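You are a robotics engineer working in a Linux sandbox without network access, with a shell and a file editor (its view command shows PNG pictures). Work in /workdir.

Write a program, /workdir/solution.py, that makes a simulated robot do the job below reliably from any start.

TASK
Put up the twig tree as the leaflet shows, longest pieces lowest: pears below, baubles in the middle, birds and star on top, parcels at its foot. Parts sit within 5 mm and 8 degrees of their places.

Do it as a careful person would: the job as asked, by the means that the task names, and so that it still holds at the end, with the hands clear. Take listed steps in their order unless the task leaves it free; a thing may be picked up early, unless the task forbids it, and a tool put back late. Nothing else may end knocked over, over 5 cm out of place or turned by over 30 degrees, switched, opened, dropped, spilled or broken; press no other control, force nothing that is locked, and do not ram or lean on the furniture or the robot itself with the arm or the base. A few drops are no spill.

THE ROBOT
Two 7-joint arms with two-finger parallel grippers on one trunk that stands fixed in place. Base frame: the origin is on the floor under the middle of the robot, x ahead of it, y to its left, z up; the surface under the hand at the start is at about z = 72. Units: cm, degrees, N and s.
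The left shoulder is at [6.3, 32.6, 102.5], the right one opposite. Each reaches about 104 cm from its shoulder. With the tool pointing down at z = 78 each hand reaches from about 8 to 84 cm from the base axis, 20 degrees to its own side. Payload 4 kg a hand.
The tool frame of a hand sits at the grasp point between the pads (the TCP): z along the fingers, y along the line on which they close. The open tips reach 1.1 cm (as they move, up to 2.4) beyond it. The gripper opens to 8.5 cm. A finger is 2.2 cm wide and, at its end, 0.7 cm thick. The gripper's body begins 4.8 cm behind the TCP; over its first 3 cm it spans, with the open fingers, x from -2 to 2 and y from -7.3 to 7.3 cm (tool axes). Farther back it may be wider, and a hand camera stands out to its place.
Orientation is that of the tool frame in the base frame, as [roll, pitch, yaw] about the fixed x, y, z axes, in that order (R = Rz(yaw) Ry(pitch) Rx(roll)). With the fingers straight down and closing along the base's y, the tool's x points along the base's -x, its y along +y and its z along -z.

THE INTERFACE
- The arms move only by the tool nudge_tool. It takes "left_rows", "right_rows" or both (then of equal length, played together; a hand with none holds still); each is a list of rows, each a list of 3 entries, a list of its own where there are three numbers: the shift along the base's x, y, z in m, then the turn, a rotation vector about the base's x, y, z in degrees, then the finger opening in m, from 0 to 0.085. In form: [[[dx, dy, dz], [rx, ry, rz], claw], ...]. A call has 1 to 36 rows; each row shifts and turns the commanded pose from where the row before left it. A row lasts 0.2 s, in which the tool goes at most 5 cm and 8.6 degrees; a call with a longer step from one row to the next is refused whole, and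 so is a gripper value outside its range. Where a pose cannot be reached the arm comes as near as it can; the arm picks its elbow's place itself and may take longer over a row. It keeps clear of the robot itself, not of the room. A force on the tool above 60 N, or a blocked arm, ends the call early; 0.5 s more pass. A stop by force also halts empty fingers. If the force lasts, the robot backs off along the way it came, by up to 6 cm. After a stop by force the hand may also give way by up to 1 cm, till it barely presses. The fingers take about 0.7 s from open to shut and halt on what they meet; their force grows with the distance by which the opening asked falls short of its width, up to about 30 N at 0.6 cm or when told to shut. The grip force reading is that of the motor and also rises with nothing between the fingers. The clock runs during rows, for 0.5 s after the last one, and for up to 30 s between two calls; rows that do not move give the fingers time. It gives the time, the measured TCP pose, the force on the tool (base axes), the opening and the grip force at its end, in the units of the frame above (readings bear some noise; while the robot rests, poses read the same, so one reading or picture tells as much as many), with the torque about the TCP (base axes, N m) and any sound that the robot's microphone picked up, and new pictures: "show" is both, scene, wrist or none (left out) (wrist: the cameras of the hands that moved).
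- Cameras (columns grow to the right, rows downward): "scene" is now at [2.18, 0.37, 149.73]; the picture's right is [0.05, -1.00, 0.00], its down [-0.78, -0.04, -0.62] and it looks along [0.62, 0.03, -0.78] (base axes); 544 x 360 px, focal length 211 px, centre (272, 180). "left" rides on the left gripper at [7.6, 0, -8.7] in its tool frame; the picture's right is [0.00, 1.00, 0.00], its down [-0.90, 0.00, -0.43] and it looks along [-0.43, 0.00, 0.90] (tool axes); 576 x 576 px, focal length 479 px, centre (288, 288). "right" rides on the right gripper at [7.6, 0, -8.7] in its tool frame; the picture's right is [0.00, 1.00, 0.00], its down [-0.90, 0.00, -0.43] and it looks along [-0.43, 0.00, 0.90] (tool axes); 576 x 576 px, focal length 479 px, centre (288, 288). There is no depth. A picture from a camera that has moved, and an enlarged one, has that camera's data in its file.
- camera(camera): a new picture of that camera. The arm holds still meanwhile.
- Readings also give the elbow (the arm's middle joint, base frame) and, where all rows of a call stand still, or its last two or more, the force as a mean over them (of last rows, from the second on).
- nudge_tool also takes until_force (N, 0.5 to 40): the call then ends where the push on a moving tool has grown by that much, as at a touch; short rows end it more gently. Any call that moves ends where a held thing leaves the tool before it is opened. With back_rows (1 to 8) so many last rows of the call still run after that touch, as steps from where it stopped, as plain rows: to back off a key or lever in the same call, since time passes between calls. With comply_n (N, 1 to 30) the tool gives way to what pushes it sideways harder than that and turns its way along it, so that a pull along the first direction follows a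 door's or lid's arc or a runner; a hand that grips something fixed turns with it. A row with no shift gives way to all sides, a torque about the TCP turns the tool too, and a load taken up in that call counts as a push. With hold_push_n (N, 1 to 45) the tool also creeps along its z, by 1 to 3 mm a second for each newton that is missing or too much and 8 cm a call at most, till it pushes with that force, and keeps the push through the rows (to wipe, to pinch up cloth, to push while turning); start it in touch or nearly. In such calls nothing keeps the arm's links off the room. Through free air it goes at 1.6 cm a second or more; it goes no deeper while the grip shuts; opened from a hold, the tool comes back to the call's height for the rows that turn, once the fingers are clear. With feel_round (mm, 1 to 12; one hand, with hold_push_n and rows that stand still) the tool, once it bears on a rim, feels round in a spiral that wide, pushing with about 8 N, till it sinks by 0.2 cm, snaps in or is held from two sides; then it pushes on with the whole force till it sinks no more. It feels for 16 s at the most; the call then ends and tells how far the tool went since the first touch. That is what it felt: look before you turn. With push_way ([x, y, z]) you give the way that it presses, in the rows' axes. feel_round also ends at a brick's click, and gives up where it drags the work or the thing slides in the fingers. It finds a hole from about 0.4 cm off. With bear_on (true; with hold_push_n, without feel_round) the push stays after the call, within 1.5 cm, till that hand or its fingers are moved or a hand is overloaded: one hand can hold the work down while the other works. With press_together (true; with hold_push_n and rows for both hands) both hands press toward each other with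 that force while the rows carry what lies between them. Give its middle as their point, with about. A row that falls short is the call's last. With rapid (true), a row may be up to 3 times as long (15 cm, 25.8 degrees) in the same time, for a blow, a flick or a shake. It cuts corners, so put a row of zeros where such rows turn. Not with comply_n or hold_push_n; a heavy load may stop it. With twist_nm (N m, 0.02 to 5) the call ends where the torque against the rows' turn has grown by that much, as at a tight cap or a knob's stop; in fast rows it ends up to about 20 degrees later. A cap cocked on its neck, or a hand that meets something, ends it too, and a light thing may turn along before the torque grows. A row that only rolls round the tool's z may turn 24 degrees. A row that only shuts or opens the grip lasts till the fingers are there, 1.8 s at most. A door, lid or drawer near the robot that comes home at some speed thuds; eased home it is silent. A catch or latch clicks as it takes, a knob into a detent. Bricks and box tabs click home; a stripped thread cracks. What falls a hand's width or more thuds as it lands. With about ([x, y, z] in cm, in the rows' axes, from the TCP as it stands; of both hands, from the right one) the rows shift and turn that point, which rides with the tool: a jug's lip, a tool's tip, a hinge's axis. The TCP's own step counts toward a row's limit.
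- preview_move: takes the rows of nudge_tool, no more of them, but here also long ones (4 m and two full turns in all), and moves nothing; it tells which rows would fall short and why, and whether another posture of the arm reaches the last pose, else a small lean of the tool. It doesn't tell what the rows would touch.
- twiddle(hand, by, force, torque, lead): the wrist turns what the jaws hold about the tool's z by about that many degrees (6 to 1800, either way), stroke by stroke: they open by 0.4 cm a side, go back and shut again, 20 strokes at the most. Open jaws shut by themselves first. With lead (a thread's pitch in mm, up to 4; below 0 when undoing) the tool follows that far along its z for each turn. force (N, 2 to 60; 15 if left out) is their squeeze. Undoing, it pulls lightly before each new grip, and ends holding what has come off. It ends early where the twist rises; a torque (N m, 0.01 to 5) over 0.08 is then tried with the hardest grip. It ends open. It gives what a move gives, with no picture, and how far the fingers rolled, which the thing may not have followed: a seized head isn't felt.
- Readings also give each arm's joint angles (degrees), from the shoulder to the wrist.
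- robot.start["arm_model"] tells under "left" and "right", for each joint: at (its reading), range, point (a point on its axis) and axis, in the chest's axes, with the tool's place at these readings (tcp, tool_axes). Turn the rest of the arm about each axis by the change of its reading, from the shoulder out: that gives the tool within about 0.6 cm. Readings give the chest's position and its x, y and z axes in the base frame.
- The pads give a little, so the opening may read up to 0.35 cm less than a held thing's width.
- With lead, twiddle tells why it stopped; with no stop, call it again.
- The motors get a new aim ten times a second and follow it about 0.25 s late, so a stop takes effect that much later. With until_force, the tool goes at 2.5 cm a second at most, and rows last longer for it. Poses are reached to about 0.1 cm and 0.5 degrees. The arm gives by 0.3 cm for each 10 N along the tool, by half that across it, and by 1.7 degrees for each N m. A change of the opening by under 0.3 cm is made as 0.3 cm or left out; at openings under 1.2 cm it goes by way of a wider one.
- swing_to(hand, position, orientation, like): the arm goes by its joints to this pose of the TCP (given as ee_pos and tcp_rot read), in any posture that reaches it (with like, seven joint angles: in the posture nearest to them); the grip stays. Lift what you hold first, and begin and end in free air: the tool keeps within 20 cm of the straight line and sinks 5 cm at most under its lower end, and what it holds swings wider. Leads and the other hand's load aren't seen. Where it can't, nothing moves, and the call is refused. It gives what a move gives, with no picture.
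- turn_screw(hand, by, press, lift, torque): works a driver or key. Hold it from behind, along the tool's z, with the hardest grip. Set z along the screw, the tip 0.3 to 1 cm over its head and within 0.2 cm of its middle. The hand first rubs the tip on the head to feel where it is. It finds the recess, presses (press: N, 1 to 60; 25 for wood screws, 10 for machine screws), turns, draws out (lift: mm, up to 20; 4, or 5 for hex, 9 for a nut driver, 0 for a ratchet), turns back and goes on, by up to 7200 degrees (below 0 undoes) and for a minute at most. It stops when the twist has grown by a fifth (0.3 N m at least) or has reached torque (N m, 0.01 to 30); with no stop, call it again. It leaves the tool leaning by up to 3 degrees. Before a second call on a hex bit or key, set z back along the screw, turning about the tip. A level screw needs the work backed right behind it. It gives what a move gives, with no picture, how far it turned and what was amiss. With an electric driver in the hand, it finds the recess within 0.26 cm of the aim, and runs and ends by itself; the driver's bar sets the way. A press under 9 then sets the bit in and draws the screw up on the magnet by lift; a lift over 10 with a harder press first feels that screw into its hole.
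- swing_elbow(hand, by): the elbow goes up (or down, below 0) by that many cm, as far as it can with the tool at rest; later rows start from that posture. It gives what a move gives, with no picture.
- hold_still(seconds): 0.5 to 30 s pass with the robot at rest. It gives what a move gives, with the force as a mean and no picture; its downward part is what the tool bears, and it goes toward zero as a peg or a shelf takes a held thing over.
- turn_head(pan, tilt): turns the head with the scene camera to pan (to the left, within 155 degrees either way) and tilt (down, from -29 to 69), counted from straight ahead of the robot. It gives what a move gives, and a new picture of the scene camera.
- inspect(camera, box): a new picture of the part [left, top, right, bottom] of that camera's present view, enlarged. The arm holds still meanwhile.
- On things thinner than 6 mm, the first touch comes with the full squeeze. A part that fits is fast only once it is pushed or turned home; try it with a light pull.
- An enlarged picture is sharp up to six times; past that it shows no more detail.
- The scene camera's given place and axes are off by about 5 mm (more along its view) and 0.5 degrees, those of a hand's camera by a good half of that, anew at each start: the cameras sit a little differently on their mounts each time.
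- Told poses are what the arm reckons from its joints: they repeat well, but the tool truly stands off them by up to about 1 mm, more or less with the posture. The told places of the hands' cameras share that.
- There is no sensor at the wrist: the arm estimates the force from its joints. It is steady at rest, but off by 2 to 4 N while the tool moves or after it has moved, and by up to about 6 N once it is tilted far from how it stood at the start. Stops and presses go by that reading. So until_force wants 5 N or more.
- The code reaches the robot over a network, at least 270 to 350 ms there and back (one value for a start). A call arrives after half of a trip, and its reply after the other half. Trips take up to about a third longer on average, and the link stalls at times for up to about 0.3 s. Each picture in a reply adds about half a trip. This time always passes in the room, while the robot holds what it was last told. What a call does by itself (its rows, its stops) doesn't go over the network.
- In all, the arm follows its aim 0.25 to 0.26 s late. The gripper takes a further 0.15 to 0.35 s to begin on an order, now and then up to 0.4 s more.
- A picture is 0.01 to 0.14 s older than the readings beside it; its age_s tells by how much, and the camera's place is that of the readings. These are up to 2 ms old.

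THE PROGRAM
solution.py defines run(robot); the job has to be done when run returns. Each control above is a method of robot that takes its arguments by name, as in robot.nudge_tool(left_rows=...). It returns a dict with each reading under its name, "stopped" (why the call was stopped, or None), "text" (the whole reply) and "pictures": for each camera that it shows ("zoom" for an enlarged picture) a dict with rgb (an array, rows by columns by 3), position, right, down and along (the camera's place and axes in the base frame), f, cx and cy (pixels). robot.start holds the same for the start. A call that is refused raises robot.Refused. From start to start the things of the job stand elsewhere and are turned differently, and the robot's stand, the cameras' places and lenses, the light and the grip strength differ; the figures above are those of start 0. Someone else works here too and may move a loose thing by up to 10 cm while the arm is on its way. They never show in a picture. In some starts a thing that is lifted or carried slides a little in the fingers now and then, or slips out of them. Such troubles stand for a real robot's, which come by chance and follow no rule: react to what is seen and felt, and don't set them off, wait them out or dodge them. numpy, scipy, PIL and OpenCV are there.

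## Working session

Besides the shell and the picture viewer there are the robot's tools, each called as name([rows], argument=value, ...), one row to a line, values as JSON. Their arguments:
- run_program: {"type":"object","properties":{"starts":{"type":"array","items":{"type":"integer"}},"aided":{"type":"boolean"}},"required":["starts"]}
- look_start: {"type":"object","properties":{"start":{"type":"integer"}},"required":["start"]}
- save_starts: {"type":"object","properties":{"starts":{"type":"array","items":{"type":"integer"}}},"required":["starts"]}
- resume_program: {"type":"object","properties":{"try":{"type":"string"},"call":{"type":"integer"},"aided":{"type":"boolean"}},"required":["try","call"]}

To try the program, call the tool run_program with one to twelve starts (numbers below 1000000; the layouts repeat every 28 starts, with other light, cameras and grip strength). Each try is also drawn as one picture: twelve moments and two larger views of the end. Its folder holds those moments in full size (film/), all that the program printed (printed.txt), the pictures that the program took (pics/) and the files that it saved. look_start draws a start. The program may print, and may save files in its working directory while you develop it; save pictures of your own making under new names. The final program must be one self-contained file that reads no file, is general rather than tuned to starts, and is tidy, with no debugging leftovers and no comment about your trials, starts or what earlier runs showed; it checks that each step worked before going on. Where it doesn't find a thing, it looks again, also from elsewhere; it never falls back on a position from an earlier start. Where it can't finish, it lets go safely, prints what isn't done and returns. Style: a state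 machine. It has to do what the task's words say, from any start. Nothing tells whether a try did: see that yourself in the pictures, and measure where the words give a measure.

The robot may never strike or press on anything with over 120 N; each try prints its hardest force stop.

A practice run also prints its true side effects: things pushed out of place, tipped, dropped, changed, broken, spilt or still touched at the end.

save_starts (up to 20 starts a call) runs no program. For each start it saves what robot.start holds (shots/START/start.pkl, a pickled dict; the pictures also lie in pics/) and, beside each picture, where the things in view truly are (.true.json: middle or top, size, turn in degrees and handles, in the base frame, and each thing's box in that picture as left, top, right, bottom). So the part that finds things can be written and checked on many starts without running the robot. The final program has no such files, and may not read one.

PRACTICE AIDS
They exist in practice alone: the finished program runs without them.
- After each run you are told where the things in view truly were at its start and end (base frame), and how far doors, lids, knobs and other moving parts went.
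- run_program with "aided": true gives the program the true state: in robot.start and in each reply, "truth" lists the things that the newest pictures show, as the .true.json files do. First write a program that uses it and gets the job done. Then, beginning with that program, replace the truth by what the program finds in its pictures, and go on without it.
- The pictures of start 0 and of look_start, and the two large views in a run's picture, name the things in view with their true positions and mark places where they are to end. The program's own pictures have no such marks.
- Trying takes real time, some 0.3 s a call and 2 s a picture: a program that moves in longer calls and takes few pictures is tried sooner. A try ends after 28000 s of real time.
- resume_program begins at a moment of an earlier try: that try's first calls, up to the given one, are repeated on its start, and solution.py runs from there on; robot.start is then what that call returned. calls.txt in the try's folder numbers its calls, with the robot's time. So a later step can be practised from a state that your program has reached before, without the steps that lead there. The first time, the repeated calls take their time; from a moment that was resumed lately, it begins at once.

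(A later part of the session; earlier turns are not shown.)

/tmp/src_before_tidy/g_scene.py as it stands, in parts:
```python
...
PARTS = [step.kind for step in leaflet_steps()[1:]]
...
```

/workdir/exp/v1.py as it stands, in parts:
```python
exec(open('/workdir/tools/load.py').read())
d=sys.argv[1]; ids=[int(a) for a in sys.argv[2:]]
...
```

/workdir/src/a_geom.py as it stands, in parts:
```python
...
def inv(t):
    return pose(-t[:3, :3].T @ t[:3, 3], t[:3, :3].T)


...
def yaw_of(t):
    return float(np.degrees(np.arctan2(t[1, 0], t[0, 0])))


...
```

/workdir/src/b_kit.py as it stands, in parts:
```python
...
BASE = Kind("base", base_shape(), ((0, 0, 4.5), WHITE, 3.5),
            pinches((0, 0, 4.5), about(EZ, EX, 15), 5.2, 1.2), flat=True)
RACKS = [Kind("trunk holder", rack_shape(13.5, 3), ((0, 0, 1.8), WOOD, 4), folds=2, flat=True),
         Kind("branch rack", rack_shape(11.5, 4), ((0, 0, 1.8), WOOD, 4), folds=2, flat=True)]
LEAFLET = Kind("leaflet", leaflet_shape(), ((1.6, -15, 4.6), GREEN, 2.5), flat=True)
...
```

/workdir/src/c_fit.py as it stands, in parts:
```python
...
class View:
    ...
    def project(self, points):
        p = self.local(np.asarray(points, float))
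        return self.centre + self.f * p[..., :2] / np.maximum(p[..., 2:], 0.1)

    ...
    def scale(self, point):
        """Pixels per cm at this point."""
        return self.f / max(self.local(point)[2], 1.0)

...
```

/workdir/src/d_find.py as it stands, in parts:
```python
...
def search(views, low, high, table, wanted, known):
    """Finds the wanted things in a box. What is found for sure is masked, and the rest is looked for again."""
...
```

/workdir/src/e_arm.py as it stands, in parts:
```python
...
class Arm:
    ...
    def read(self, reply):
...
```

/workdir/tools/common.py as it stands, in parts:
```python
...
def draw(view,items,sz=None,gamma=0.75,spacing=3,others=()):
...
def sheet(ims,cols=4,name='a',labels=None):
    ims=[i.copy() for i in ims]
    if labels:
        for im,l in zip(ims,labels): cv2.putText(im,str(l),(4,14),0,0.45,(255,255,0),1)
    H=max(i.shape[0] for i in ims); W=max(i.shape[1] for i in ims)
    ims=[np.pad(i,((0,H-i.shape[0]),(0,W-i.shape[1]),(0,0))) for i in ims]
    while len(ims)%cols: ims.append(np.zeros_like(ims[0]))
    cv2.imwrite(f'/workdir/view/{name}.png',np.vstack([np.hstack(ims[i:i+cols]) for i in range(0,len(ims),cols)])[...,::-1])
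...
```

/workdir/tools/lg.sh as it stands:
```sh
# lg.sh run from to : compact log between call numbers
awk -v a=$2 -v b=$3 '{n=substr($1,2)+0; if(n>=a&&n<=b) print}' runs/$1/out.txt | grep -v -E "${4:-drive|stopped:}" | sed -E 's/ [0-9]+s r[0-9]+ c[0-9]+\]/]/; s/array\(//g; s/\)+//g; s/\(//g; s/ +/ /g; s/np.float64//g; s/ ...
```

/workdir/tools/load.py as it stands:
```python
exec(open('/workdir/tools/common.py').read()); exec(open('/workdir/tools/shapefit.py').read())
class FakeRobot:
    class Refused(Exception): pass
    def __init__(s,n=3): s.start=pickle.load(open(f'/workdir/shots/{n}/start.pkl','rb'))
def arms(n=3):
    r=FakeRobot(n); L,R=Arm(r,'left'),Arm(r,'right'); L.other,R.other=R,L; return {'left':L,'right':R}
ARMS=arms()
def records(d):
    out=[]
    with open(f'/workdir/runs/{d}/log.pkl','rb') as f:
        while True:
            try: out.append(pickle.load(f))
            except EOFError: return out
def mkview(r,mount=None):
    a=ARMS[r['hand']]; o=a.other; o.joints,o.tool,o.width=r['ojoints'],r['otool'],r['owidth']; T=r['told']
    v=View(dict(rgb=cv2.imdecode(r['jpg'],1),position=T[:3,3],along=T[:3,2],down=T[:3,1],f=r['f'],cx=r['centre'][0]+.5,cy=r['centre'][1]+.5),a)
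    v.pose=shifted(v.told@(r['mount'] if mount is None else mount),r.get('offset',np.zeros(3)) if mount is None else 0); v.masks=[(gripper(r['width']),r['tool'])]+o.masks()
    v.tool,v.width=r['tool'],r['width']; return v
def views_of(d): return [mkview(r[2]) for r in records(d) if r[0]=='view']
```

```bash
cd /workdir && cat > exp/v2.py <<'EOF'
exec(open('/workdir/tools/load.py').read())
d=sys.argv[1]
R={r[1]:r[2] for r in records(d) if r[0]=='view'}
def cut(i,c,rad=2.0,sz=200):
    v=mkview(R[i]); r=rad*v.scale(c); p=v.project(c); k=sz/(2*r)
    M=np.array([[k,0,sz/2-k*p[0]],[0,k,sz/2-k*p[1]]]); return cv2.warpAffine((255*(v.rgb/255.)**0.6).astype(np.uint8),M,(sz,sz),flags=cv2.INTER_CUBIC)
ims=[];lab=[]
for spec in sys.argv[2:]:
    ids,c=spec.split('@'); c=np.array(eval(c),float)
    for i in eval(ids):
        ims.append(cut(i,c)); lab.append(f'{i} call{R[i]["call"]}')
sheet(ims,6,labels=lab)
EOF
python3 - <<'EOF'
import pickle
exec(open('/workdir/tools/load.py').read())
print([(r[1],r[2]['call']) for r in records('018_start46') if r[0]=='view' and (758<r[2]['call']<790 or 936<r[2]['call']<953 or 818<r[2]['call']<828)])
EOF
```

```text
[(328, 768), (329, 771), (330, 774), (331, 776), (332, 778), (333, 782), (334, 784), (335, 789), (346, 820), (347, 824), (391, 939), (392, 944), (393, 948), (394, 950)]
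```

```bash
cd /workdir && cat src/d_find.py; sed -n 146,160p src/i_work.py
```

```text
# ---------------------------------------------------------------------------
# Finding things: paints in the pictures, their evidence in space, and a search for each kind's pose.
# ---------------------------------------------------------------------------

PLAUSIBLE, LIKELY, SURE = 0.2, 0.35, 0.45  # Merits of a sighting.
SPAN = 67  # The survey covers the table so far to either side.
TABLE_TINT = np.array([-0.1, 0.24])
# Paint, weight, then the mean and the spread of (magenta, warmth, brightness), taken against the table's.
PALETTE = [
    (PLAIN, 20, -0.005, 0.015, 0.0, 0.018, 0.03, 0.1), (PLAIN, 8, 0.02, -0.04, 0.1, 0.016, 0.032, 0.12),
    (PLAIN, 6, 0.01, 0.0, -0.3, 0.021, 0.042, 0.2), (PLAIN, 0.5, -0.01, 0.1, -0.8, 0.03, 0.08, 0.4),
    (BARK, 1.4, 0.13, -0.02, -0.3, 0.028, 0.07, 0.25), (BARK, 0.8, 0.12, 0.13, -1.0, 0.04, 0.1, 0.35),
    (GOLD, 0.3, -0.25, 0.23, 0.45, 0.09, 0.16, 0.2), (GOLD, 0.4, -0.41, 0.7, -0.28, 0.11, 0.17, 0.3),
    (GOLD, 0.4, -0.88, 1.4, -0.72, 0.2, 0.25, 0.3),
    (WHITE, 1, 0.06, -0.23, 0.6, 0.035, 0.04, 0.2), (WHITE, 1, 0.0, -0.14, -0.03, 0.045, 0.045, 0.22),
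    (RED, 0.3, 1.3, 0.9, -0.63, 0.25, 0.2, 0.35), (RED, 0.3, 0.85, 0.44, 0.06, 0.2, 0.15, 0.25),
    (BLUE, 0.2, 0.01, -0.88, 0.36, 0.08, 0.2, 0.2), (BLUE, 0.3, 0.03, -1.37, -0.69, 0.1, 0.28, 0.4),
    (PURPLE, 0.3, 1.0, -0.6, -0.2, 0.2, 0.1, 0.5),
    (GREEN, 2, -0.52, -0.19, -0.15, 0.09, 0.05, 0.2), (GREEN, 0.3, -0.4, -0.15, -0.7, 0.15, 0.08, 0.4),
    (WOOD, 2, -0.035, 0.2, 0.4, 0.025, 0.055, 0.13), (WOOD, 0.4, -0.13, 0.04, 0.44, 0.05, 0.07, 0.09),
    (WOOD, 0.5, -0.06, 0.36, -0.23, 0.03, 0.08, 0.3), (BLACK, 1, 0.07, -0.33, -0.5, 0.04, 0.05, 0.35),
]
TINT_LOW, TINT_STEP, TINT_CELLS = np.array([-1.3, -1.9, -2.2]), np.array([0.015, 0.03, 0.08]), (190, 124, 42)


@functools.cache
def paint_table():
    """The likeliest paint for each cell of the tint space."""
    axes = np.ix_(*[low + step * (np.arange(n) + 0.5) for low, step, n in zip(TINT_LOW, TINT_STEP, TINT_CELLS)])
    best, table = np.zeros(TINT_CELLS), np.zeros(TINT_CELLS, np.uint8)
    for paint, weight, *numbers in PALETTE:
        far = sum(((axis - mean) / spread) ** 2 for axis, mean, spread in zip(axes, numbers, numbers[3:]))
        odds = weight / np.prod(numbers[3:]) * (1 + far / 10) ** -6.5
        table[odds > best] = paint
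        best = np.maximum(best, odds)
    return table


def tints(view):
    """Each pixel's magenta, warmth and brightness, against those of the table in the same picture."""
    logs = np.log(cv2.GaussianBlur(view.rgb.astype(np.float32), (0, 0), 0.8) + 4)
    tint = cv2.transform(logs, np.array([[1, -2, 1], [1, 0, -1], [1 / 3, 1 / 3, 1 / 3]], np.float32))
    sample = tint[::6, ::6].reshape(-1, 3)
    sample = sample[(np.abs(sample[:, :2] - TABLE_TINT) < [0.14, 0.15]).all(1)]
    return tint - (np.median(sample, axis=0) if len(sample) > 200 else np.r_[TABLE_TINT, 4.8]).astype(np.float32)


def silhouette(view, solids, margin):
    """The pixels that these (shape, pose) cover, and so many more around them."""
    covered = np.zeros(view.rgb.shape[:2], np.uint8)
    for shape, place in solids:
        for points in (apply(place, solid) for solid in shape.solids):
            if view.local(points)[:, 2].min() > 1:
                loop = cv2.convexHull(view.project(points).astype(np.int32))
                cv2.fillConvexPoly(covered, loop, 1)
                cv2.polylines(covered, [loop], True, 1, 2 * margin + 1)
    return covered > 0


def paint_map(view, table=None, known=()):
    """The paint at each pixel; UNSEEN on the robot, beyond the table's outline and on known things."""
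    cells = np.clip((tints(view) - TINT_LOW) / TINT_STEP, 0, np.subtract(TINT_CELLS, 1)).astype(np.intp)
    paints = paint_table()[cells[..., 0], cells[..., 1], cells[..., 2]]
    paints[silhouette(view, view.masks, 4)] = UNSEEN
    racks = [(shape, place) for shape, place in known if WOOD in shape.paints]
    if racks:
        paints[(paints == WOOD) & ~silhouette(view, racks, 3)] = GOLD
    for shape, place in known:
        covered = silhouette(view, [(shape, place)], 2)
        if covered.any():
            paints[covered & np.isin(paints, list({WHITE, *shape.paints} - {PLAIN, WOOD}))] = UNSEEN
    if table is not None:
        coarse = np.stack(np.meshgrid(*[np.arange(2, n, 4) for n in view.size]), -1)
        beyond = table_margin(table, view.on_level(coarse, TABLE)) < 0
        paints[beyond.repeat(4, 0).repeat(4, 1)[:view.size[1], :view.size[0]]] = UNSEEN
    return paints


def tally(views, maps, corner, step, nx, ny):
    """How many views show each paint at each cell of a level grid."""
    counts = np.zeros((UNSEEN, ny * nx), np.float32)
    for view, paints in zip(views, maps):
        lens = np.array([[view.f, 0, view.centre[0]], [0, view.f, view.centre[1]], [0, 0, 1]])
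        warp = lens @ np.column_stack([view.pose[0, :3] * step, view.pose[1, :3] * step, view.local(corner)])
        layer = cv2.warpPerspective(paints, warp, (nx, ny), flags=cv2.INTER_NEAREST | cv2.WARP_INVERSE_MAP,
                                    borderValue=UNSEEN).ravel()
        seen = np.flatnonzero(layer != UNSEEN)
        counts[layer[seen], seen] += 1
    return counts.reshape(UNSEEN, ny, nx)


def table_outline(views):
    """The near right and far left corner of the table top, as far as the views show it."""
    def extent(lines):
        return np.median([np.flatnonzero(line)[[0, -1]] for line in lines if line.any()], axis=0).astype(int)

    corner = np.array([0, -SPAN, TABLE])
    counts = tally(views, [paint_map(view) for view in views], corner, 0.5, 260, 4 * SPAN)
    labels, count = ndimage.label(ndimage.binary_opening(counts[PLAIN] > 0.5 * counts.sum(0), np.ones((5, 5))))
    if not count:
        raise Trouble("the table is not to be seen")
    top = labels == 1 + np.bincount(labels.ravel())[1:].argmax()
    near, far = extent(top)
    return corner[:2] + 0.5 * np.column_stack([(near, far), extent(top.T[near:far])])


def table_margin(table, points):
    """How far inside the table's outline these points are."""
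    return np.minimum(points[..., :2] - table[0], table[1] - points[..., :2]).min(-1)


class Volume:
    """For each paint and each small cell of a box: how well the views agree that the cell has that paint."""

    STEP = 0.3

    def __init__(self, views, low, high, table, known=()):
        self.views, self.low, self.known = list(views), np.asarray(low, float), list(known)
        nx, ny, nz = self.cells = np.ceil((high - self.low) / self.STEP).astype(int)
        self.evidence = np.zeros((UNSEEN, nz, ny, nx), np.int8)
        self._peaks = {}
        maps = [paint_map(view, table, [thing.solid for thing in known]) for view in views]
        for k in range(nz):
            corner = self.low + k * self.STEP * EZ
            counts = tally(views, maps, corner, self.STEP, nx, ny)
            seen = counts.sum(0)
            votes = 0.8 * counts + 0.2 * seen - 1.2 * counts[PLAIN]
            votes[STEEL] = 0.7 * counts[WHITE] + 0.3 * seen
            if corner[2] > TABLE + 2.4:
                votes[BARK] -= 1.2 * counts[WOOD]
            self.evidence[:, k] = 100 * votes / (seen + 0.3)

    def peaks(self, paint, width):
        """Places where a lump of this paint, about so wide, stands out; the clearest first."""
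        if (paint, width) not in self._peaks:
            size = (int(width / self.STEP) | 1,) * 2
            smooth = np.array([cv2.blur(layer.astype(np.int16), size) for layer in self.evidence[paint]])
            smooth = (smooth[:-2] + smooth[1:-1] + smooth[2:]) // 3
            cells = np.argwhere(smooth > 25)
            cells = cells[np.argsort(-smooth[tuple(cells.T)])]
            places, found = self.low + self.STEP * (cells[:, ::-1] + EZ), []
            while len(places) and len(found) < 150:
                found.append(places[0])
                places = places[(((places - places[0]) * [1, 1, 0.5]) ** 2).sum(1) > max(width, 1.2) ** 2]
            found = np.reshape(found, (-1, 3))
            for shape, place in (thing.solid for thing in self.known):
                found = found[shape.heights(apply(inv(place), found)) > 0.2]
            self._peaks[paint, width] = found
        return self._peaks[paint, width]

    def score(self, kind, rots, origins):
        """The mean evidence at the kind's probes, for stacks of rotations and origins."""
        spots = np.reshape(rots, (-1, 3)).astype(np.float32) @ (kind.probes.T / self.STEP)
        spots = spots.reshape(*rots.shape[:-1], -1)
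        spots += ((origins - self.low) / self.STEP + 0.5)[..., None].astype(np.float32)
        sunk = np.maximum(TABLE - self.low[2] - self.STEP * (spots[..., 2, :].min(-1) - 0.5), 0)
        index = kind.probe_paints.astype(np.int32)
        for k in (2, 1, 0):
            index = index * int(self.cells[k]) + spots[..., k, :].clip(0, self.cells[k] - 1).astype(np.int32)
        return self.evidence.take(index).mean(-1) / 100 - 0.3 * sunk

    def guesses(self, kind, count, level=None):
        """Rough poses for things of this kind, the likeliest first; upright ones if a level is given."""
        rng, upright = np.random.default_rng(0), level is not None
        anchor, paint, width = kind.anchor
        tried = np.array([turn(EZ * yaw) for yaw in range(0, 360, 6)])
        if not upright:
            tried = all_turns(3000 if kind.shape.radius > 3 else 300)
        rots, origins = [], []
        for place in self.peaks(paint, width)[:20 * count]:
            at = place - tried @ anchor
            if upright:
                at[:, 2] = level
            best = np.argsort(-self.score(kind, tried, at))[:5]
            rots, origins = rots + list(tried[best]), origins + list(at[best])
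        if not rots:
            return []
        rots, origins = np.array(rots), np.array(origins)
        freedom = np.array([1, 1, 0, 0, 0, 1] if upright else [1] * 6) * np.repeat([1, 1.5 / kind.shape.radius], 3)
        for size in np.geomspace(0.5 * max(width, 1.0), 0.08, 10):
            steps = rng.normal(size=(32, 6)) * freedom * size * (np.arange(32) > 0)[:, None]
            new_rots = Rotation.from_rotvec(steps[:, 3:]).as_matrix() @ rots[:, None]
            new_origins = (origins + rots @ kind.shape.centre)[:, None] + steps[:, :3] - new_rots @ kind.shape.centre
            scores = self.score(kind, new_rots, new_origins)
            rows = np.argsort(-scores.max(1))[:max(20 * count, int(0.8 * len(rots)))]
            pick = rows, scores[rows].argmax(1)
            rots, origins, scores = new_rots[pick], new_origins[pick], scores[pick]
        guesses = []
        for place, score in zip(map(pose, origins, rots), scores):
            rivals = [other for other in guesses
                      if np.linalg.norm(apply(place, anchor) - apply(other, anchor)) < 2 * width + 1]
            if score > 0.15 and len(rivals) < 3 - upright and all(kind.apart(place, other) > 1.5 for other in rivals):
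                guesses.append(place)
        return guesses[:count]


@functools.cache
def all_turns(count):
    return Rotation.random(count, random_state=0).as_matrix()


def best_views(views, shape, place, count):
    """The views that show most of a shape at this pose, at the largest size."""
    points = apply(place, shape.points[::max(1, len(shape.points) // 24)])
    shown = []
    for view in views:
        inside = view.inside(view.project(points))
        share = (inside & ~view.hidden(points)).mean() if inside.any() else 0
        shown.append(share ** 2 * view.scale(points.mean(0)))
    return [views[k] for k in np.argsort(shown)[::-1][:count] if shown[k] > 0.1 * max(shown)]


def sighting(volume, kind, place, upright, reaches):
    """A thing fitted to the volume's views from this pose on. An upright one is given more credit."""
    body = Body(kind.shape, place, best_views(volume.views, kind.shape, place, 5), UPRIGHT if upright else FREE)
    fit([body], reaches, [thing.solid for thing in volume.known])
    colour = volume.score(kind, body.pose[:3, :3], body.pose[:3, 3])
    sunk = max(TABLE - 0.2 - apply(body.pose, kind.shape.firm_points)[:, 2].min(), 0)
    thing = Thing(kind, body.pose, (body.score + 0.08 * upright - sunk) * np.sqrt(max(colour, 0)), upright)
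    thing.dev = (body.score, colour)  #D
    return thing


def jolted(kind, place, upright, rng):
    """The pose, moved and turned a little at random; now and then also rolled about the thing's length."""
    step = rng.normal(size=6) * ([1, 1, 0, 0, 0, 1] if upright else 1) * np.repeat([0.25, 12], 3)
    middle = kind.probes.mean(0)
    length = np.linalg.svd(kind.probes - middle)[2][0]
    roll = rng.uniform(-180, 180) if not upright and rng.random() < 0.5 else 0
    return shifted(place @ pose(middle, turn(roll * length)) @ pose(rot=turn(step[3:])) @ pose(-middle), step[:3])


def find(volume, wanted):
    """Things of the wanted kinds (a kind may be listed twice), the best founded first; some may be missing."""
    def chosen():
        missing, found = list(wanted), []
        for thing in sorted(seen, key=lambda thing: -thing.merit):
            if thing.kind in missing and thing.merit > PLAUSIBLE and not any(map(thing.overlaps, volume.known + found)):
                missing.remove(thing.kind)
                found.append(thing)
        return found

    seen, rng = [], np.random.default_rng(0)
    for kind in dict.fromkeys(wanted):
        standing = TABLE - kind.shape.points[:, 2].min()
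        reaches = (1.5, 0.8, 0.4, 0.2) if kind.flat else (0.8, 0.5, 0.3, 0.15)
        for level in (standing,) if kind.flat else (standing, RACK_TOP, None):
            guesses = volume.guesses(kind, (2 if level else 4) * wanted.count(kind) + 2, level)
            seen += [sighting(volume, kind, place, bool(level), reaches) for place in guesses]
    for thing in chosen():
        for k in range(0 if thing.merit > 0.7 else 3 if thing.merit > 0.55 else 18):
            upright = thing.upright and (thing.kind.flat or k % 3 == 0)
            place = jolted(thing.kind, thing.pose, upright, rng)
            seen.append(sighting(volume, thing.kind, place, upright, (0.8, 0.5, 0.3, 0.15)))
            thing = max(thing, seen[-1], key=lambda thing: thing.merit)
    DEV.seen = seen  #D
    return chosen()


def search(views, low, high, table, wanted, known):
    """Finds the wanted things in a box. What is found for sure is masked, and the rest is looked for again."""
    found, missing = [], list(wanted)
    while missing:
        more = find(Volume(views, low, high, table, known + found), missing)
        sure = [thing for thing in more if thing.merit > SURE]
        if not sure:
            return found + more
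        found += sure
        for thing in sure:
            missing.remove(thing.kind)
    return found
    def take_stock(self, views, low, high, top=82, least=LIKELY):
        """Checks what is known to lie in a part of the table against new pictures, and looks there for the rest."""
        scene = self.scene
        low, high = np.maximum(low, scene.table[0]), np.minimum(high, scene.table[1])
        for thing in [scene.base] * bool(scene.base) + [t for t in scene.things if t.kind in RACKS] + scene.loose:
            if table_margin((low, high), thing.centre) > 0 and self.confirm(thing, views) is False:
                self.find_again(thing, views, low - 10 * thing.kind.flat, high + 10 * thing.kind.flat)
        for wanted, bottom, top in (([BASE] + RACKS, 73, 77.5), ([LEAFLET], 73, 80), (PARTS, 72.15, top)):
            wanted = self.missing(wanted)
            if wanted:
                found = search(views, (*low, bottom), (*high, top), scene.table, wanted, scene.things)
                DEV.log("found", [(t.kind.name, round(t.merit, 2), t.pose[:3, 3]) for t in found], "of", len(wanted))  #D
                scene.add([thing for thing in found if thing.merit > least])

    def find_again(self, thing, views, low, high):
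```

```bash
cd /workdir && python3 exp/v2.py 018_start46 "[189,190,191,192,193,188]@(62.72,-31.61,73.2)" "[328,329,330,331,347,347]@(45.34,-16.29,73.2)" "[391,392,393,394,394,394]@(57.38,-1.24,75.3)" "[189,190,191,192,335,335]@(79.6,-30.85,73.1)"
```

```text
(no output)
```

View /workdir/view/a.png

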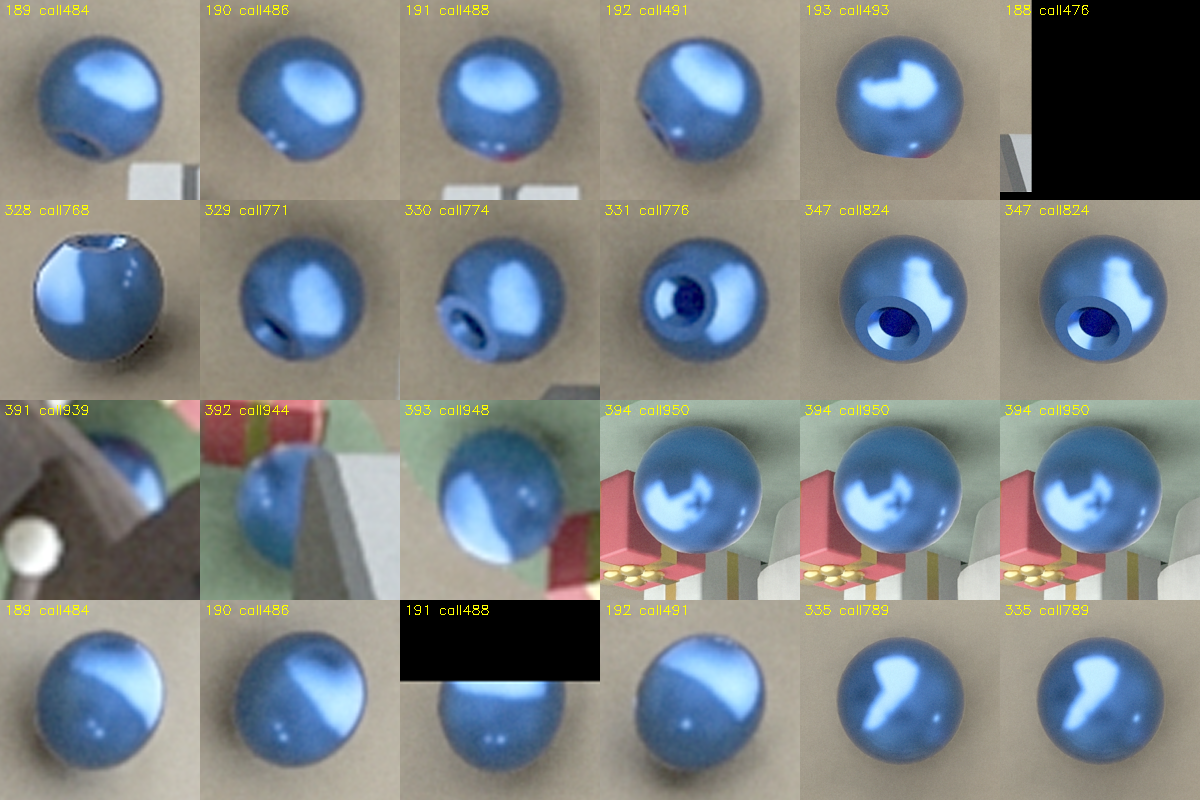

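```bash
cd /workdir && bash tools/lg.sh 018_start43 255 400 'stopped:|drive' | cut -c1-180 | grep -v "loc 0.[0-2]" | head -90; bash tools/lg.sh 018_start43 480 545 'stopped:|drive' | cut -c1-220
```

```text
[255] hover [-0.05 0.08 -0.07 0. -0.22 0.09]
[256] push None [0.1 -0.07 0.03 -0.1 0.1 0.03] [-0.6 0. 0.8]
[262] == VERIFY long branch
[262] loc 0.5s | long branch v97:0.74/122 v98:0.82/102 [.14 .06 -.08 -0.1 1.4 -0.2] | long trunk piece v97:0.93/132 v98:0.82/74 [-.20 -.07 -.07 -0.1 0.0 -0.1] cam[-.01 -.02 .01 0.0
[262] SITS long branch [0.08 -0.02 0.01 -0.2 1.19 -0.24]
[262] == CHOOSE long branch
[262] options [0.0]
[262] == PICK_UP medium trunk piece
[262] pick medium trunk piece [36.18 -8.03 73.6 ] 0.0 left 1.92 3.32 [0. -0. -1.]
[264] loc 0.5s | medium trunk piece v99:0.58/202 [-.03 -.04 .01 0.0 -0.0 0.2]
[266] grip left medium trunk piece 1.92 1.92 [-0.4 0.8 0.7]
[267] == RECOVER medium trunk piece
[269] == LOOK_AGAIN medium trunk piece
[280] found ['medium trunk piece', 0.69, [35.91, -8.02, 73.6 ]] of 1
[280] == CHOOSE medium trunk piece
[280] options [0.0]
[280] == PICK_UP medium trunk piece
[280] pick medium trunk piece [35.91 -8.02 73.6 ] 0.0 left 1.92 3.32 [-0. -0. -1.]
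[287] grip left medium trunk piece 1.92 1.92 [0.7 -0.2 2. ]
[288] == CARRY medium trunk piece
[288] == SEAT medium trunk piece
[296] loc 1.1s | medium trunk piece v106:0.60/180 v107:0.84/99 [.09 .03 -.05 0.6 -0.6 0.1] | long trunk piece v106:0.61/78 v107:0.87/105 [-.02 .00 -.02 -0.2 -0.1 -0.2] cam[.01 -.02
[296] hover [0.08 0.07 0.01 0.44 -0.64 0.07]
[297] push None [-0.04 -0.03 -0.01 0.13 -0.24 0.04] [-0.8 1.2 4.8]
[299] loc 0.7s | medium trunk piece v108:0.59/180 v109:0.90/180 [.00 .04 -.00 0.8 -0.0 0.1] | long trunk piece v108:0.75/66 v109:0.87/86 [.02 -.05 .00 -0.0 -0.1 -0.2] cam[.00 -.02 
[303] == VERIFY medium trunk piece
[303] SITS medium trunk piece [-0. 0. -0.02 0.08 -0.21 0.22]
[303] == CHOOSE medium trunk piece
[303] options [inf, 4.1, 10.0, 4.2]
[303] == PICK_UP medium branch
[303] pick medium branch [74.52 38.18 72.77] 4.1 left 0.7 2.0999999999999996 [0.1 -0.19 -0.98]
[305] loc 0.4s | medium branch v112:0.50/125 [-.05 .04 -.00 0.2 1.0 -1.4]
[307] grip left medium branch 0.7 0.71 [-0.2 1.3 0.2]
[308] == CARRY medium branch
[308] == HAND_OVER medium branch
[311] loc 0.3s | medium branch v113:0.62/101 [.07 -.09 -.01 -2.6 -0.5 0.2]
[314] loc 0.7s | medium branch v114:0.81/144 v115:0.52/90 [-.03 -.17 -.01 0.1 -0.8 3.2] cam[.03 .02 -.01 -0.0 0.0 -0.0]
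[316] grip right medium branch 1.3 1.27 [0.8 0. 0.6]
[318] == CARRY medium branch
[318] == SEAT medium branch
[327] loc 1.0s | medium branch v117:0.73/66 v118:0.48/97 [.01 .00 -.02 0.1 -0.7 -0.1] | medium trunk piece v117:0.78/201 v118:0.65/173 [-.01 -.01 -.00 0.2 -0.0 0.1] cam[.06 -.03 .0
[327] hover [0.06 -0.12 0.03 0.36 -0.57 -0.15]
[328] push None [0.02 -0.01 0.06 -0.39 0.09 -0.06] [-1.4 -0.5 2.3]
[330] loc 1.0s | medium branch v119:0.87/52 v120:0.80/105 [.06 -.01 -.06 -0.0 -0.3 0.0] | medium trunk piece v119:0.76/160 v120:0.61/132 [.00 -.01 -.06 -0.1 0.3 -0.5] cam[.01 -.02 
[334] == VERIFY medium branch
[334] loc 1.0s | medium branch v121:0.74/126 v122:0.78/142 [.07 .01 .01 0.7 2.0 -0.3] | medium trunk piece v121:0.81/179 v122:0.62/138 [.00 .01 .03 0.2 0.4 0.1] cam[.02 -.02 .04 0.
[334] SITS medium branch [0.1 0.01 0.04 0.18 1.68 0.05]
[334] == CHOOSE medium branch
[334] options [10.1]
[334] == REARRANGE medium branch
[334] == PICK_UP 
[334] pick medium branch [52.87 28.26 73.93] 3.4 left 1.42 2.82 [-0.05 0.13 -0.99]
[338] grip left medium branch 1.42 1.4 [-0.1 0.5 0.8]
[339] == CARRY 
[339] == PUT_DOWN 
[340] loc 0.4s | medium branch v124:0.15/121 [1.67 .46 -2.46 -0.8 -20.7 -7.8]
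[341] == RECOVER 
[343] == LOOK_AGAIN 
[352] found ['medium branch', 0.66, [53.24, 29.6, 74.01]] of 1
[352] == CHOOSE 
[352] options [inf]
[352] == REARRANGE medium branch
[352] == PICK_UP 
[352] pick medium branch [53.24 29.6 73.74] 3.4 left 1.42 2.82 [-0.04 0.14 -0.99]
[356] grip left medium branch 1.42 1.4 [0.1 1.3 3.1]
[357] == CARRY 
[357] == PUT_DOWN 
[359] == RECOVER 
[361] == LOOK_AGAIN 
[369] loc 1.4s | short branch v134:0.42/135 v133:0.55/151 v131:0.57/142 v132:0.59/134 [-.06 -.04 .09 -0.6 1.1 -0.6]
[369] found ['medium branch', 0.51, [46.62, 41.96, 72.71]] of 1
[369] == CHOOSE 
[369] options [4.3]
[369] == PICK_UP medium branch
[369] pick medium branch [46.62 41.96 72.71] 4.3 left 0.7 2.0999999999999996 [-0.26 -0.31 -0.91]
[371] loc 0.4s | medium branch v135:0.45/122 [.05 .10 .01 1.3 -0.3 -1.0]
[371] !! TROUBLE the medium branch is not where it was 
[371] == RECOVER medium branch
[372] == LOOK_AGAIN medium branch
[382] loc 1.3s | short branch v139:0.55/144 v138:0.55/127 v136:0.55/144 v137:0.62/129 [.03 -.02 .00 -1.1 0.1 0.8]
[382] loc 1.2s | medium branch v137:0.52/134 v138:0.54/137 v136:0.55/136 v139:0.59/129 [.03 .07 .02 0.7 -0.2 0.3]
[382] == CHOOSE medium branch
[382] options [4.3]
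[382] == PICK_UP medium branch
[382] pick medium branch [46.65 41.97 72.79] 4.3 left 0.7 2.0999999999999996 [0.08 -0.24 -0.97]
[386] grip left medium branch 0.7 0.71 [-0.4 -1.3 1.8]
[387] == CARRY medium branch
[387] == HAND_OVER medium branch
[392] loc 0.3s | medium branch v141:0.57/72 [.03 -.17 .01 -12.0 -0.3 -2.4]
[397] grip right medium branch 1.3 1.27 [-0.4 -0.1 0.1]
[485] loc 1.7s | short branch v175:0.79/49 v176:0.83/182 [-.01 -.00 -.09 0.1 4.1 0.1] | short trunk piece v175:0.51/38 v176:0.72/127 [-.05 -.04 -.03 -0.1 -0.8 -0.4] cam[-.01 -.01 .03 -0.0 0.0 0.0]
[485] hover [0.1 0.04 -0.04 0.05 3.93 0.08]
[488] loc 1.2s | short branch v177:0.80/33 v178:0.80/187 [-.02 .00 .01 0.2 0.2 0.1] | short trunk piece v177:0.57/65 v178:0.71/125 [.01 .03 -.00 -0.0 -0.7 0.1] cam[-.01 -.00 .04 -0.1 0.0 -0.0]
[488] hover [0.01 -0.03 -0.03 0.34 0.1 0. ]
[489] push stopped in row 9 left hand: FORCE [0.12 -0.07 1.69 0.09 -0.44 -0.09] [-0.7 1.1 3.9]
[493] loc 1.1s | short branch v179:0.81/40 v180:0.79/189 [-.02 -.00 -.01 0.1 -0.1 0.1] | short trunk piece v179:0.56/61 v180:0.73/129 [.08 -.01 -.03 -0.1 -0.6 -0.2] cam[.00 .01 .02 -0.1 0.0 -0.0]
[493] hover [-0.03 -0.01 0.08 -0.11 -0.06 0.12]
[494] push stopped in row 10 left hand: FORCE [0.07 0.06 1.66 0.11 -0.6 -0. ] [-1.8 1.7 6.2]
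[495] feel [0.14 -0.25 1.62 0.23 -0.5 -0.04] [-0.5 -0.6 10.9] clock: 1085.3
[499] loc 0.8s | short branch v181:0.72/34 v182:0.83/181 [-.05 .00 -.05 0.2 3.8 0.1] | short trunk piece v181:0.65/59 v182:0.71/135 [.06 .02 -.02 -0.1 0.0 0.1] cam[-.01 .02 .03 -0.1 0.0 0.0]
[499] hover [-0.1 -0.03 0.01 -0.24 3.51 -0.42]
[502] loc 0.2s | short branch v184:0.80/186 [.03 .02 .04 0.2 0.1 0.2] | short trunk piece v183:0.66/63 v184:0.73/132 [-.05 -.04 -.01 0.0 0.1 -0.2] cam[.02 .02 .02 -0.1 0.0 0.0]
[502] hover [0.07 0.06 0.08 0.34 0.04 0.46]
[503] push stopped in row 8 left hand: FORCE [0.09 -0. 1.78 0.06 -0.38 -0.09] [-2.6 2.9 5. ]
[504] feel [0.38 0.35 1.7 0.06 -0.38 -0.09] [-4.5 1.6 10.8] clock: 1111.9
[508] loc 0.1s | short branch v185:0.75/18 v186:0.81/187 [.04 .01 -.03 0.1 -0.1 0.2] | short trunk piece v185:0.62/64 v186:0.73/127 [-.06 .02 -.00 -0.1 0.0 -0.2] cam[.02 .01 .02 -0.1 0.0 0.0]
[508] hover [0.11 0.05 0.02 -0.22 -0.1 0.07]
[509] push stopped in row 8 left hand: FORCE [0.06 -0.07 1.74 0.46 -0.39 -0.11] [-0.9 2.2 5.5]
[510] feel [0.47 0.11 1.66 0.52 -0.18 0.47] [-1.3 1.3 10.7] clock: 1135.4
[514] loc 0.1s | short branch v187:0.34/5 v188:0.79/190 [-.01 .01 .01 0.1 -0.1 0.2] | short trunk piece v187:0.63/65 v188:0.74/126 [.01 .02 .01 -0.1 -0.3 0.1] cam[.02 .01 .02 -0.1 0.0 0.0]
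[514] hover [0.03 -0.07 0.01 -0. -0.51 -0.07]
[515] push stopped in row 9 left hand: FORCE [0.11 0.06 1.73 -0.02 -0.04 -0.14] [-0.9 0.7 4.6]
[516] feel [0.23 0.47 1.68 0.04 -0.24 0.04] [-3. 1.7 9.4] clock: 1159.0
[520] loc 1.0s | short branch v189:0.75/21 v190:0.81/185 [.01 .00 -.01 0.1 -0.1 0.2] | short trunk piece v189:0.60/63 v190:0.74/131 [.05 -.00 -.05 -0.1 -0.0 0.5] cam[-.00 .00 .03 -0.0 -0.0 -0.0]
[520] hover [0.02 0.04 0.05 0.01 -0.45 -0.47]
[521] push stopped in row 9 left hand: FORCE [0.16 -0.06 1.75 -0.05 -0.05 -0.08] [-0.5 2.2 4.4]
[522] feel [0.14 0.37 1.71 0. -0.25 0.3 ] [-2. 3.5 9.3] clock: 1183.5
[524] !! TROUBLE the short branch does not go in 
[524] == RECOVER short branch
[526] == CHOOSE short branch
[526] == CARRY short branch
[526] == PUT_DOWN short branch
[527] loc 0.2s | short branch v191:0.58/19 [.02 .00 -.02 -0.0 -0.4 0.1]
[534] loc 0.4s | short branch v192:0.52/129 [-.08 .03 -.03 -1.8 0.7 -1.0]
[534] == CHOOSE short branch
[534] options [3.9]
[534] == PICK_UP short branch
[534] pick short branch [48.17 34.83 73.47] 3.9 left 1.3 2.7 [0.09 0.23 -0.97]
[536] loc 0.4s | short branch v193:0.52/146 [.02 .05 .04 0.2 -0.2 -0.4]
[538] grip left short branch 1.3 1.32 [-3.2 1.6 2.9]
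[539] == CARRY short branch
[539] == SEAT short branch
[541] loc 0.1s | short branch v194:0.72/101 [.03 .01 -.01 -0.2 -0.2 0.4] | short trunk piece v194:0.66/103 [.14 .02 .01 0.0 -0.4 0.1]
[545] loc 0.6s | short branch v195:0.67/87 v196:0.81/125 [.06 .02 -.01 0.2 -0.1 0.5] | short trunk piece v195:0.34/47 v196:0.72/171 [-.03 -.01 .02 -0.1 -0.8 -0.1] cam[-.02 -.03 .09 -0.1 -0.0 0.0]
[545] hover [0.13 0.06 -0.07 0.54 -0.04 0.2 ]
```

```bash
cd /workdir && cat > exp/v3.py <<'EOF'
exec(open('/workdir/tools/load.py').read())
d=sys.argv[1]; calls=[int(a) for a in sys.argv[2:]]
Rs=records(d); R={r[1]:r[2] for r in Rs if r[0]=='view'}
K={k.name:k for k in set(PARTS+RACKS+[BASE,LEAFLET])}
ims=[];lab=[]
for c in calls:
    rec=[r[2] for r in Rs if r[0]=='locate' and r[1]==c][0]
    items=[(K[b[0]].shape,o[0]) for b,o in zip(rec['bodies'],rec['out'])]
    for n in rec['outcams']:
        v=mkview(R[n]); v.pose=rec['outcams'][n]
        ims.append(draw(v,items,480)); lab.append(f'{n} call {c}')
sheet(ims,min(len(ims),3 if len(ims)!=4 else 2),labels=lab)
EOF
python3 exp/v3.py 018_start43 488 508 545;  bash tools/lg.sh 018_start43 468 485 'stopped:|drive' | cut -c1-220; bash tools/lg.sh 018_start43 545 556 'stopped:|drive' | cut -c1-220
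```

```text
[470] loc 0.2s | short branch v171:0.83/96 [.03 .28 .04 10.5 0.3 1.5]
[473] loc 0.1s | short branch v172:0.72/106 v173:0.86/97 [-.01 .09 .04 0.4 0.2 0.0] cam[.01 .03 -.04 -0.0 0.0 -0.0]
[475] grip left short branch 1.3 1.27 [-1.2 2.9 0.6]
[477] == CARRY short branch
[477] == SEAT short branch
[479] loc 0.1s | short branch v174:0.66/96 [-.04 -.03 -.05 -0.2 3.4 0.2] | short trunk piece v174:0.68/103 [.15 -.01 -.12 0.0 -0.6 0.1]
[485] loc 1.7s | short branch v175:0.79/49 v176:0.83/182 [-.01 -.00 -.09 0.1 4.1 0.1] | short trunk piece v175:0.51/38 v176:0.72/127 [-.05 -.04 -.03 -0.1 -0.8 -0.4] cam[-.01 -.01 .03 -0.0 0.0 0.0]
[485] hover [0.1 0.04 -0.04 0.05 3.93 0.08]
[545] loc 0.6s | short branch v195:0.67/87 v196:0.81/125 [.06 .02 -.01 0.2 -0.1 0.5] | short trunk piece v195:0.34/47 v196:0.72/171 [-.03 -.01 .02 -0.1 -0.8 -0.1] cam[-.02 -.03 .09 -0.1 -0.0 0.0]
[545] hover [0.13 0.06 -0.07 0.54 -0.04 0.2 ]
[546] push None [0.03 -0.03 -0.02 0.07 -0.14 0.18] [-1.9 2.1 4.5]
[548] loc 0.8s | short branch v198:0.77/134 [-.03 .01 .02 0.3 -0.3 0.5] | short trunk piece v197:0.65/60 v198:0.77/95 [-.08 -.05 -.03 -0.1 0.2 -0.8] cam[-.03 -.00 .07 -0.0 -0.1 0.0]
[552] == VERIFY short branch
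[552] loc 1.0s | short branch v199:0.68/98 v200:0.80/147 [.12 -.01 -.03 -0.1 1.7 0.2] | short trunk piece v199:0.53/53 v200:0.70/130 [.07 -.02 -.03 -0.1 0.1 -0.1] cam[.00 -.00 .07 -0.0 0.0 0.0]
[552] SITS short branch [0.12 0.06 0.04 0.05 1.09 1.32]
[552] == CHOOSE short branch
[552] options [0.2]
[552] == PICK_UP star
[552] pick star [72.98 -10.18 74.2 ] 0.2 right 1.2 2.5999999999999996 [-0. 0.26 -0.97]
[554] loc 0.0s | star v201:0.83/55 [-.05 -.04 .00 -0.1 -0.0 -0.1]
[556] grip right star 1.2 1.12 [-0.7 0.9 0.3]
```

View /workdir/view/a.png

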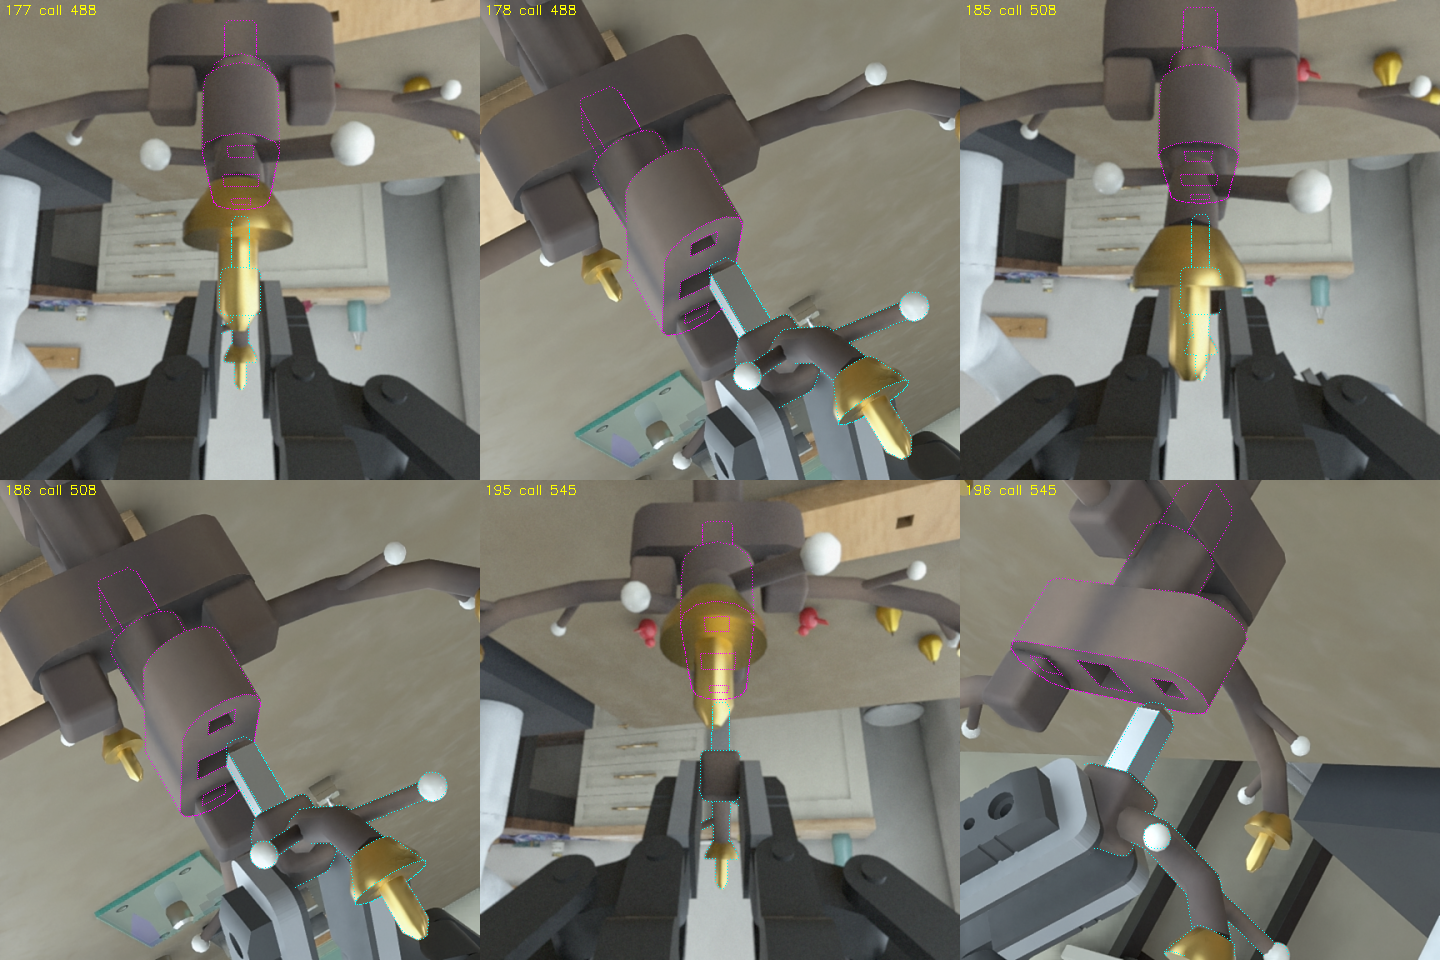

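```bash
cd /workdir && grep -A12 "^\[495" runs/018_start43/out.txt | head -30 | cut -c1-250; python3 - <<'EOF'
exec(open('/workdir/tools/load.py').read())
Rs=records('018_start43'); R={r[1]:r[2] for r in Rs if r[0]=='view'}
for c in (479,485,488,493,499,508,520,541,545,548,552):
    rec=[r[2] for r in Rs if r[0]=='locate' and r[1]==c][0]
    n=min(rec['outcams']); tool=R[n]['tool']
    b,t=rec['out'][0][0],rec['out'][1][0]
    print(c,'trunk',t[:3,3].round(2),round(yaw_of(t),1),'branch',b[:3,3].round(2),round(yaw_of(b),1),'in hand',(inv(tool)@b)[:3,3].round(2),'eyes',[ (inv(t)@p)[:3,3].round(0) for p in rec['outcams'].values()])
EOF
```

```text
[495 1085s r1678 c145] feel [ 0.14 -0.25  1.62  0.23 -0.5  -0.04] [-0.5 -0.6 10.9] clock: 1085.3
left_ee_pos: [55.21, 4.85, 96.42]
left_tcp_rot: [179.8, 53.1, 74.2]
left_wrist_force: [-0.5, -0.6, 10.9]
left_mean force: [-2.18, 1.1, 11.19]
left_torque: [-0.11, 0.14, -0.04]
left_width: 1.27
left_grasp_force: 25.3
left_joint angles: [-16.5, 52.1, -41.0, 77.3, -24.4, 64.1, -75.1]
left
[499 1088s r1688 c146] loc 0.8s | short branch v181:0.72/34 v182:0.83/181 [-.05 .00 -.05 0.2 3.8 0.1] | short trunk piece v181:0.65/59 v182:0.71/135 [.06 .02 -.02 -0.1 0.0 0.1] cam[-.01 .02 .03 -0.1 0.0 0.0]
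[499 1088s r1688 c146] hover [-0.1  -0.03  0.01 -0.24  3.51 -0.42]
[502 1091s r1694 c147] loc 0.2s | short branch v184:0.80/186 [.03 .02 .04 0.2 0.1 0.2] | short trunk piece v183:0.66/63 v184:0.73/132 [-.05 -.04 -.01 0.0 0.1 -0.2] cam[.02 .02 .02 -0.1 0.0 0.0]
479 trunk [55.55  5.13 88.63] -105.0 branch [55.13  3.36 96.82] -104.8 in hand [ 0.95 -0.03  2.79] eyes [array([-11.,   0.,  12.])]
485 trunk [55.53  5.23 88.61] -105.4 branch [55.03  3.24 94.6 ] -105.3 in hand [ 1.03 -0.    2.85] eyes [array([-11.,   0.,   9.]), array([26.,  6., 13.])]
488 trunk [55.57  5.26 88.64] -105.3 branch [55.03  3.38 94.64] -105.3 in hand [1.02 0.   2.82] eyes [array([-11.,   0.,   8.]), array([26.,  6., 13.])]
493 trunk [55.55  5.23 88.64] -105.5 branch [55.03  3.36 94.74] -105.4 in hand [ 1.05 -0.    2.81] eyes [array([-11.,   0.,   8.]), array([26.,  6., 13.])]
499 trunk [55.57  5.2  88.64] -105.4 branch [55.05  3.37 94.64] -105.9 in hand [1.12 0.01 2.8 ] eyes [array([-11.,   0.,   8.]), array([26.,  6., 13.])]
508 trunk [55.59  5.3  88.62] -105.9 branch [55.06  3.25 94.64] -105.8 in hand [1.06 0.01 2.85] eyes [array([-11.,   0.,   7.]), array([26.,  7., 13.])]
520 trunk [55.59  5.25 88.59] -105.3 branch [55.11  3.29 94.64] -105.8 in hand [1.07 0.01 2.85] eyes [array([-11.,   0.,   7.]), array([26.,  6., 13.])]
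541 trunk [55.58  5.11 88.61] -105.2 branch [55.16  3.24 96.75] -105.2 in hand [0.87 0.01 2.82] eyes [array([-11.,   0.,  12.])]
545 trunk [55.59  5.17 88.64] -105.3 branch [55.1   3.14 94.6 ] -105.1 in hand [0.84 0.02 2.87] eyes [array([-11.,   0.,  10.]), array([19., 17., 13.])]
548 trunk [55.58  5.31 88.64] -106.1 branch [55.05  3.28 92.27] -105.1 in hand [0.84 0.01 2.83] eyes [array([-11.,  -0.,   7.]), array([19., 18., 13.])]
552 trunk [55.54  5.23 88.6 ] -106.2 branch [55.01  3.16 92.24] -104.9 in hand [0.73 0.04 7.95] eyes [array([-15.,  -0.,  11.]), array([19., 18., 13.])]
```

```bash
cd /workdir && python3 - <<'EOF'
import re,glob
for f in sorted(glob.glob('runs/01[4-8]*/out.txt')):
    n=0;bad=[];lo=999;single=0;hov=0;prev=''
    for l in open(f):
        m=re.search(r'^\[(\d+).*drive (\w+) \d+ .*\[([^\]]*)\] (-?\d+)$',l)
        if m:
            j=[float(x) for x in m[3].split()]; n+=1; lo=min(lo,abs(j[1]))
            if j[1]<0 or int(m[4])<0: bad.append((m[1],m[2]))
        if ' hover ' in l:
            hov+=1; single+= prev.split('|')[1].count(' v')<2 and prev.count('cam[')==0
        prev=l
    print(f[5:16],n,'odd',len(bad),bad[:2],'min j2',lo,'hovers',hov,'unwatched',single)
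EOF
bash tools/lg.sh 018_start46 784 797 'stopped:|INSPECT|loc' | cut -c1-200
```

```text
015_start1/ 94 odd 0 [] min j2 13.0 hovers 2 unwatched 0
015_start10 138 odd 1 [('370', 'right')] min j2 13.2 hovers 22 unwatched 0
015_start14 106 odd 0 [] min j2 10.3 hovers 2 unwatched 0
015_start24 102 odd 0 [] min j2 13.2 hovers 2 unwatched 0
016_start16 128 odd 0 [] min j2 13.6 hovers 37 unwatched 0
016_start19 335 odd 1 [('368', 'left')] min j2 11.8 hovers 276 unwatched 0
016_start24 269 odd 0 [] min j2 13.4 hovers 32 unwatched 0
016_start6/ 170 odd 0 [] min j2 12.5 hovers 20 unwatched 0
017_start11 139 odd 0 [] min j2 13.1 hovers 20 unwatched 0
017_start12 143 odd 0 [] min j2 9.4 hovers 22 unwatched 0
017_start19 133 odd 0 [] min j2 14.1 hovers 24 unwatched 0
017_start24 121 odd 0 [] min j2 12.8 hovers 24 unwatched 0
018_start41 128 odd 0 [] min j2 13.8 hovers 22 unwatched 0
018_start43 165 odd 0 [] min j2 13.2 hovers 30 unwatched 0
018_start45 176 odd 72 [('227', 'left'), ('229', 'left')] min j2 11.5 hovers 21 unwatched 0
018_start46 180 odd 0 [] min j2 12.6 hovers 94 unwatched 29
[784] == CHOOSE bauble
[784] options [0.2, 0.2, 0.2, 0.2]
[784] == PICK_UP bauble
[784] pick bauble [79.62 -30.85 71.98] 0.2 right 2.6 4.0 [0.17 -0.19 -0.97]
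[786] drive right 11 0.07041428902603632, 0.19691562631555914 [-30.8 48.1 -40.2 86.3 -1.7 43.7 35.3] 31
[788] drive right 11 0.07943773355205055, 0.29752289460636977 [-5.9 71.3 -51.3 43.4 63.5 76.7 -77.8] 50
[791] grip right bauble 2.6 2.48 [-1. -1.6 0.9]
[792] == CARRY bauble
[792] == SEAT bauble
[793] drive right 18 0.05445437633588671, 0.13626264986888384 [19.6 49.7 -65.2 67.6 58.7 84. -78.5] 50
[796] hover [0.02 0.07 -0.31 -1.76 -1.54 -0.08]
```

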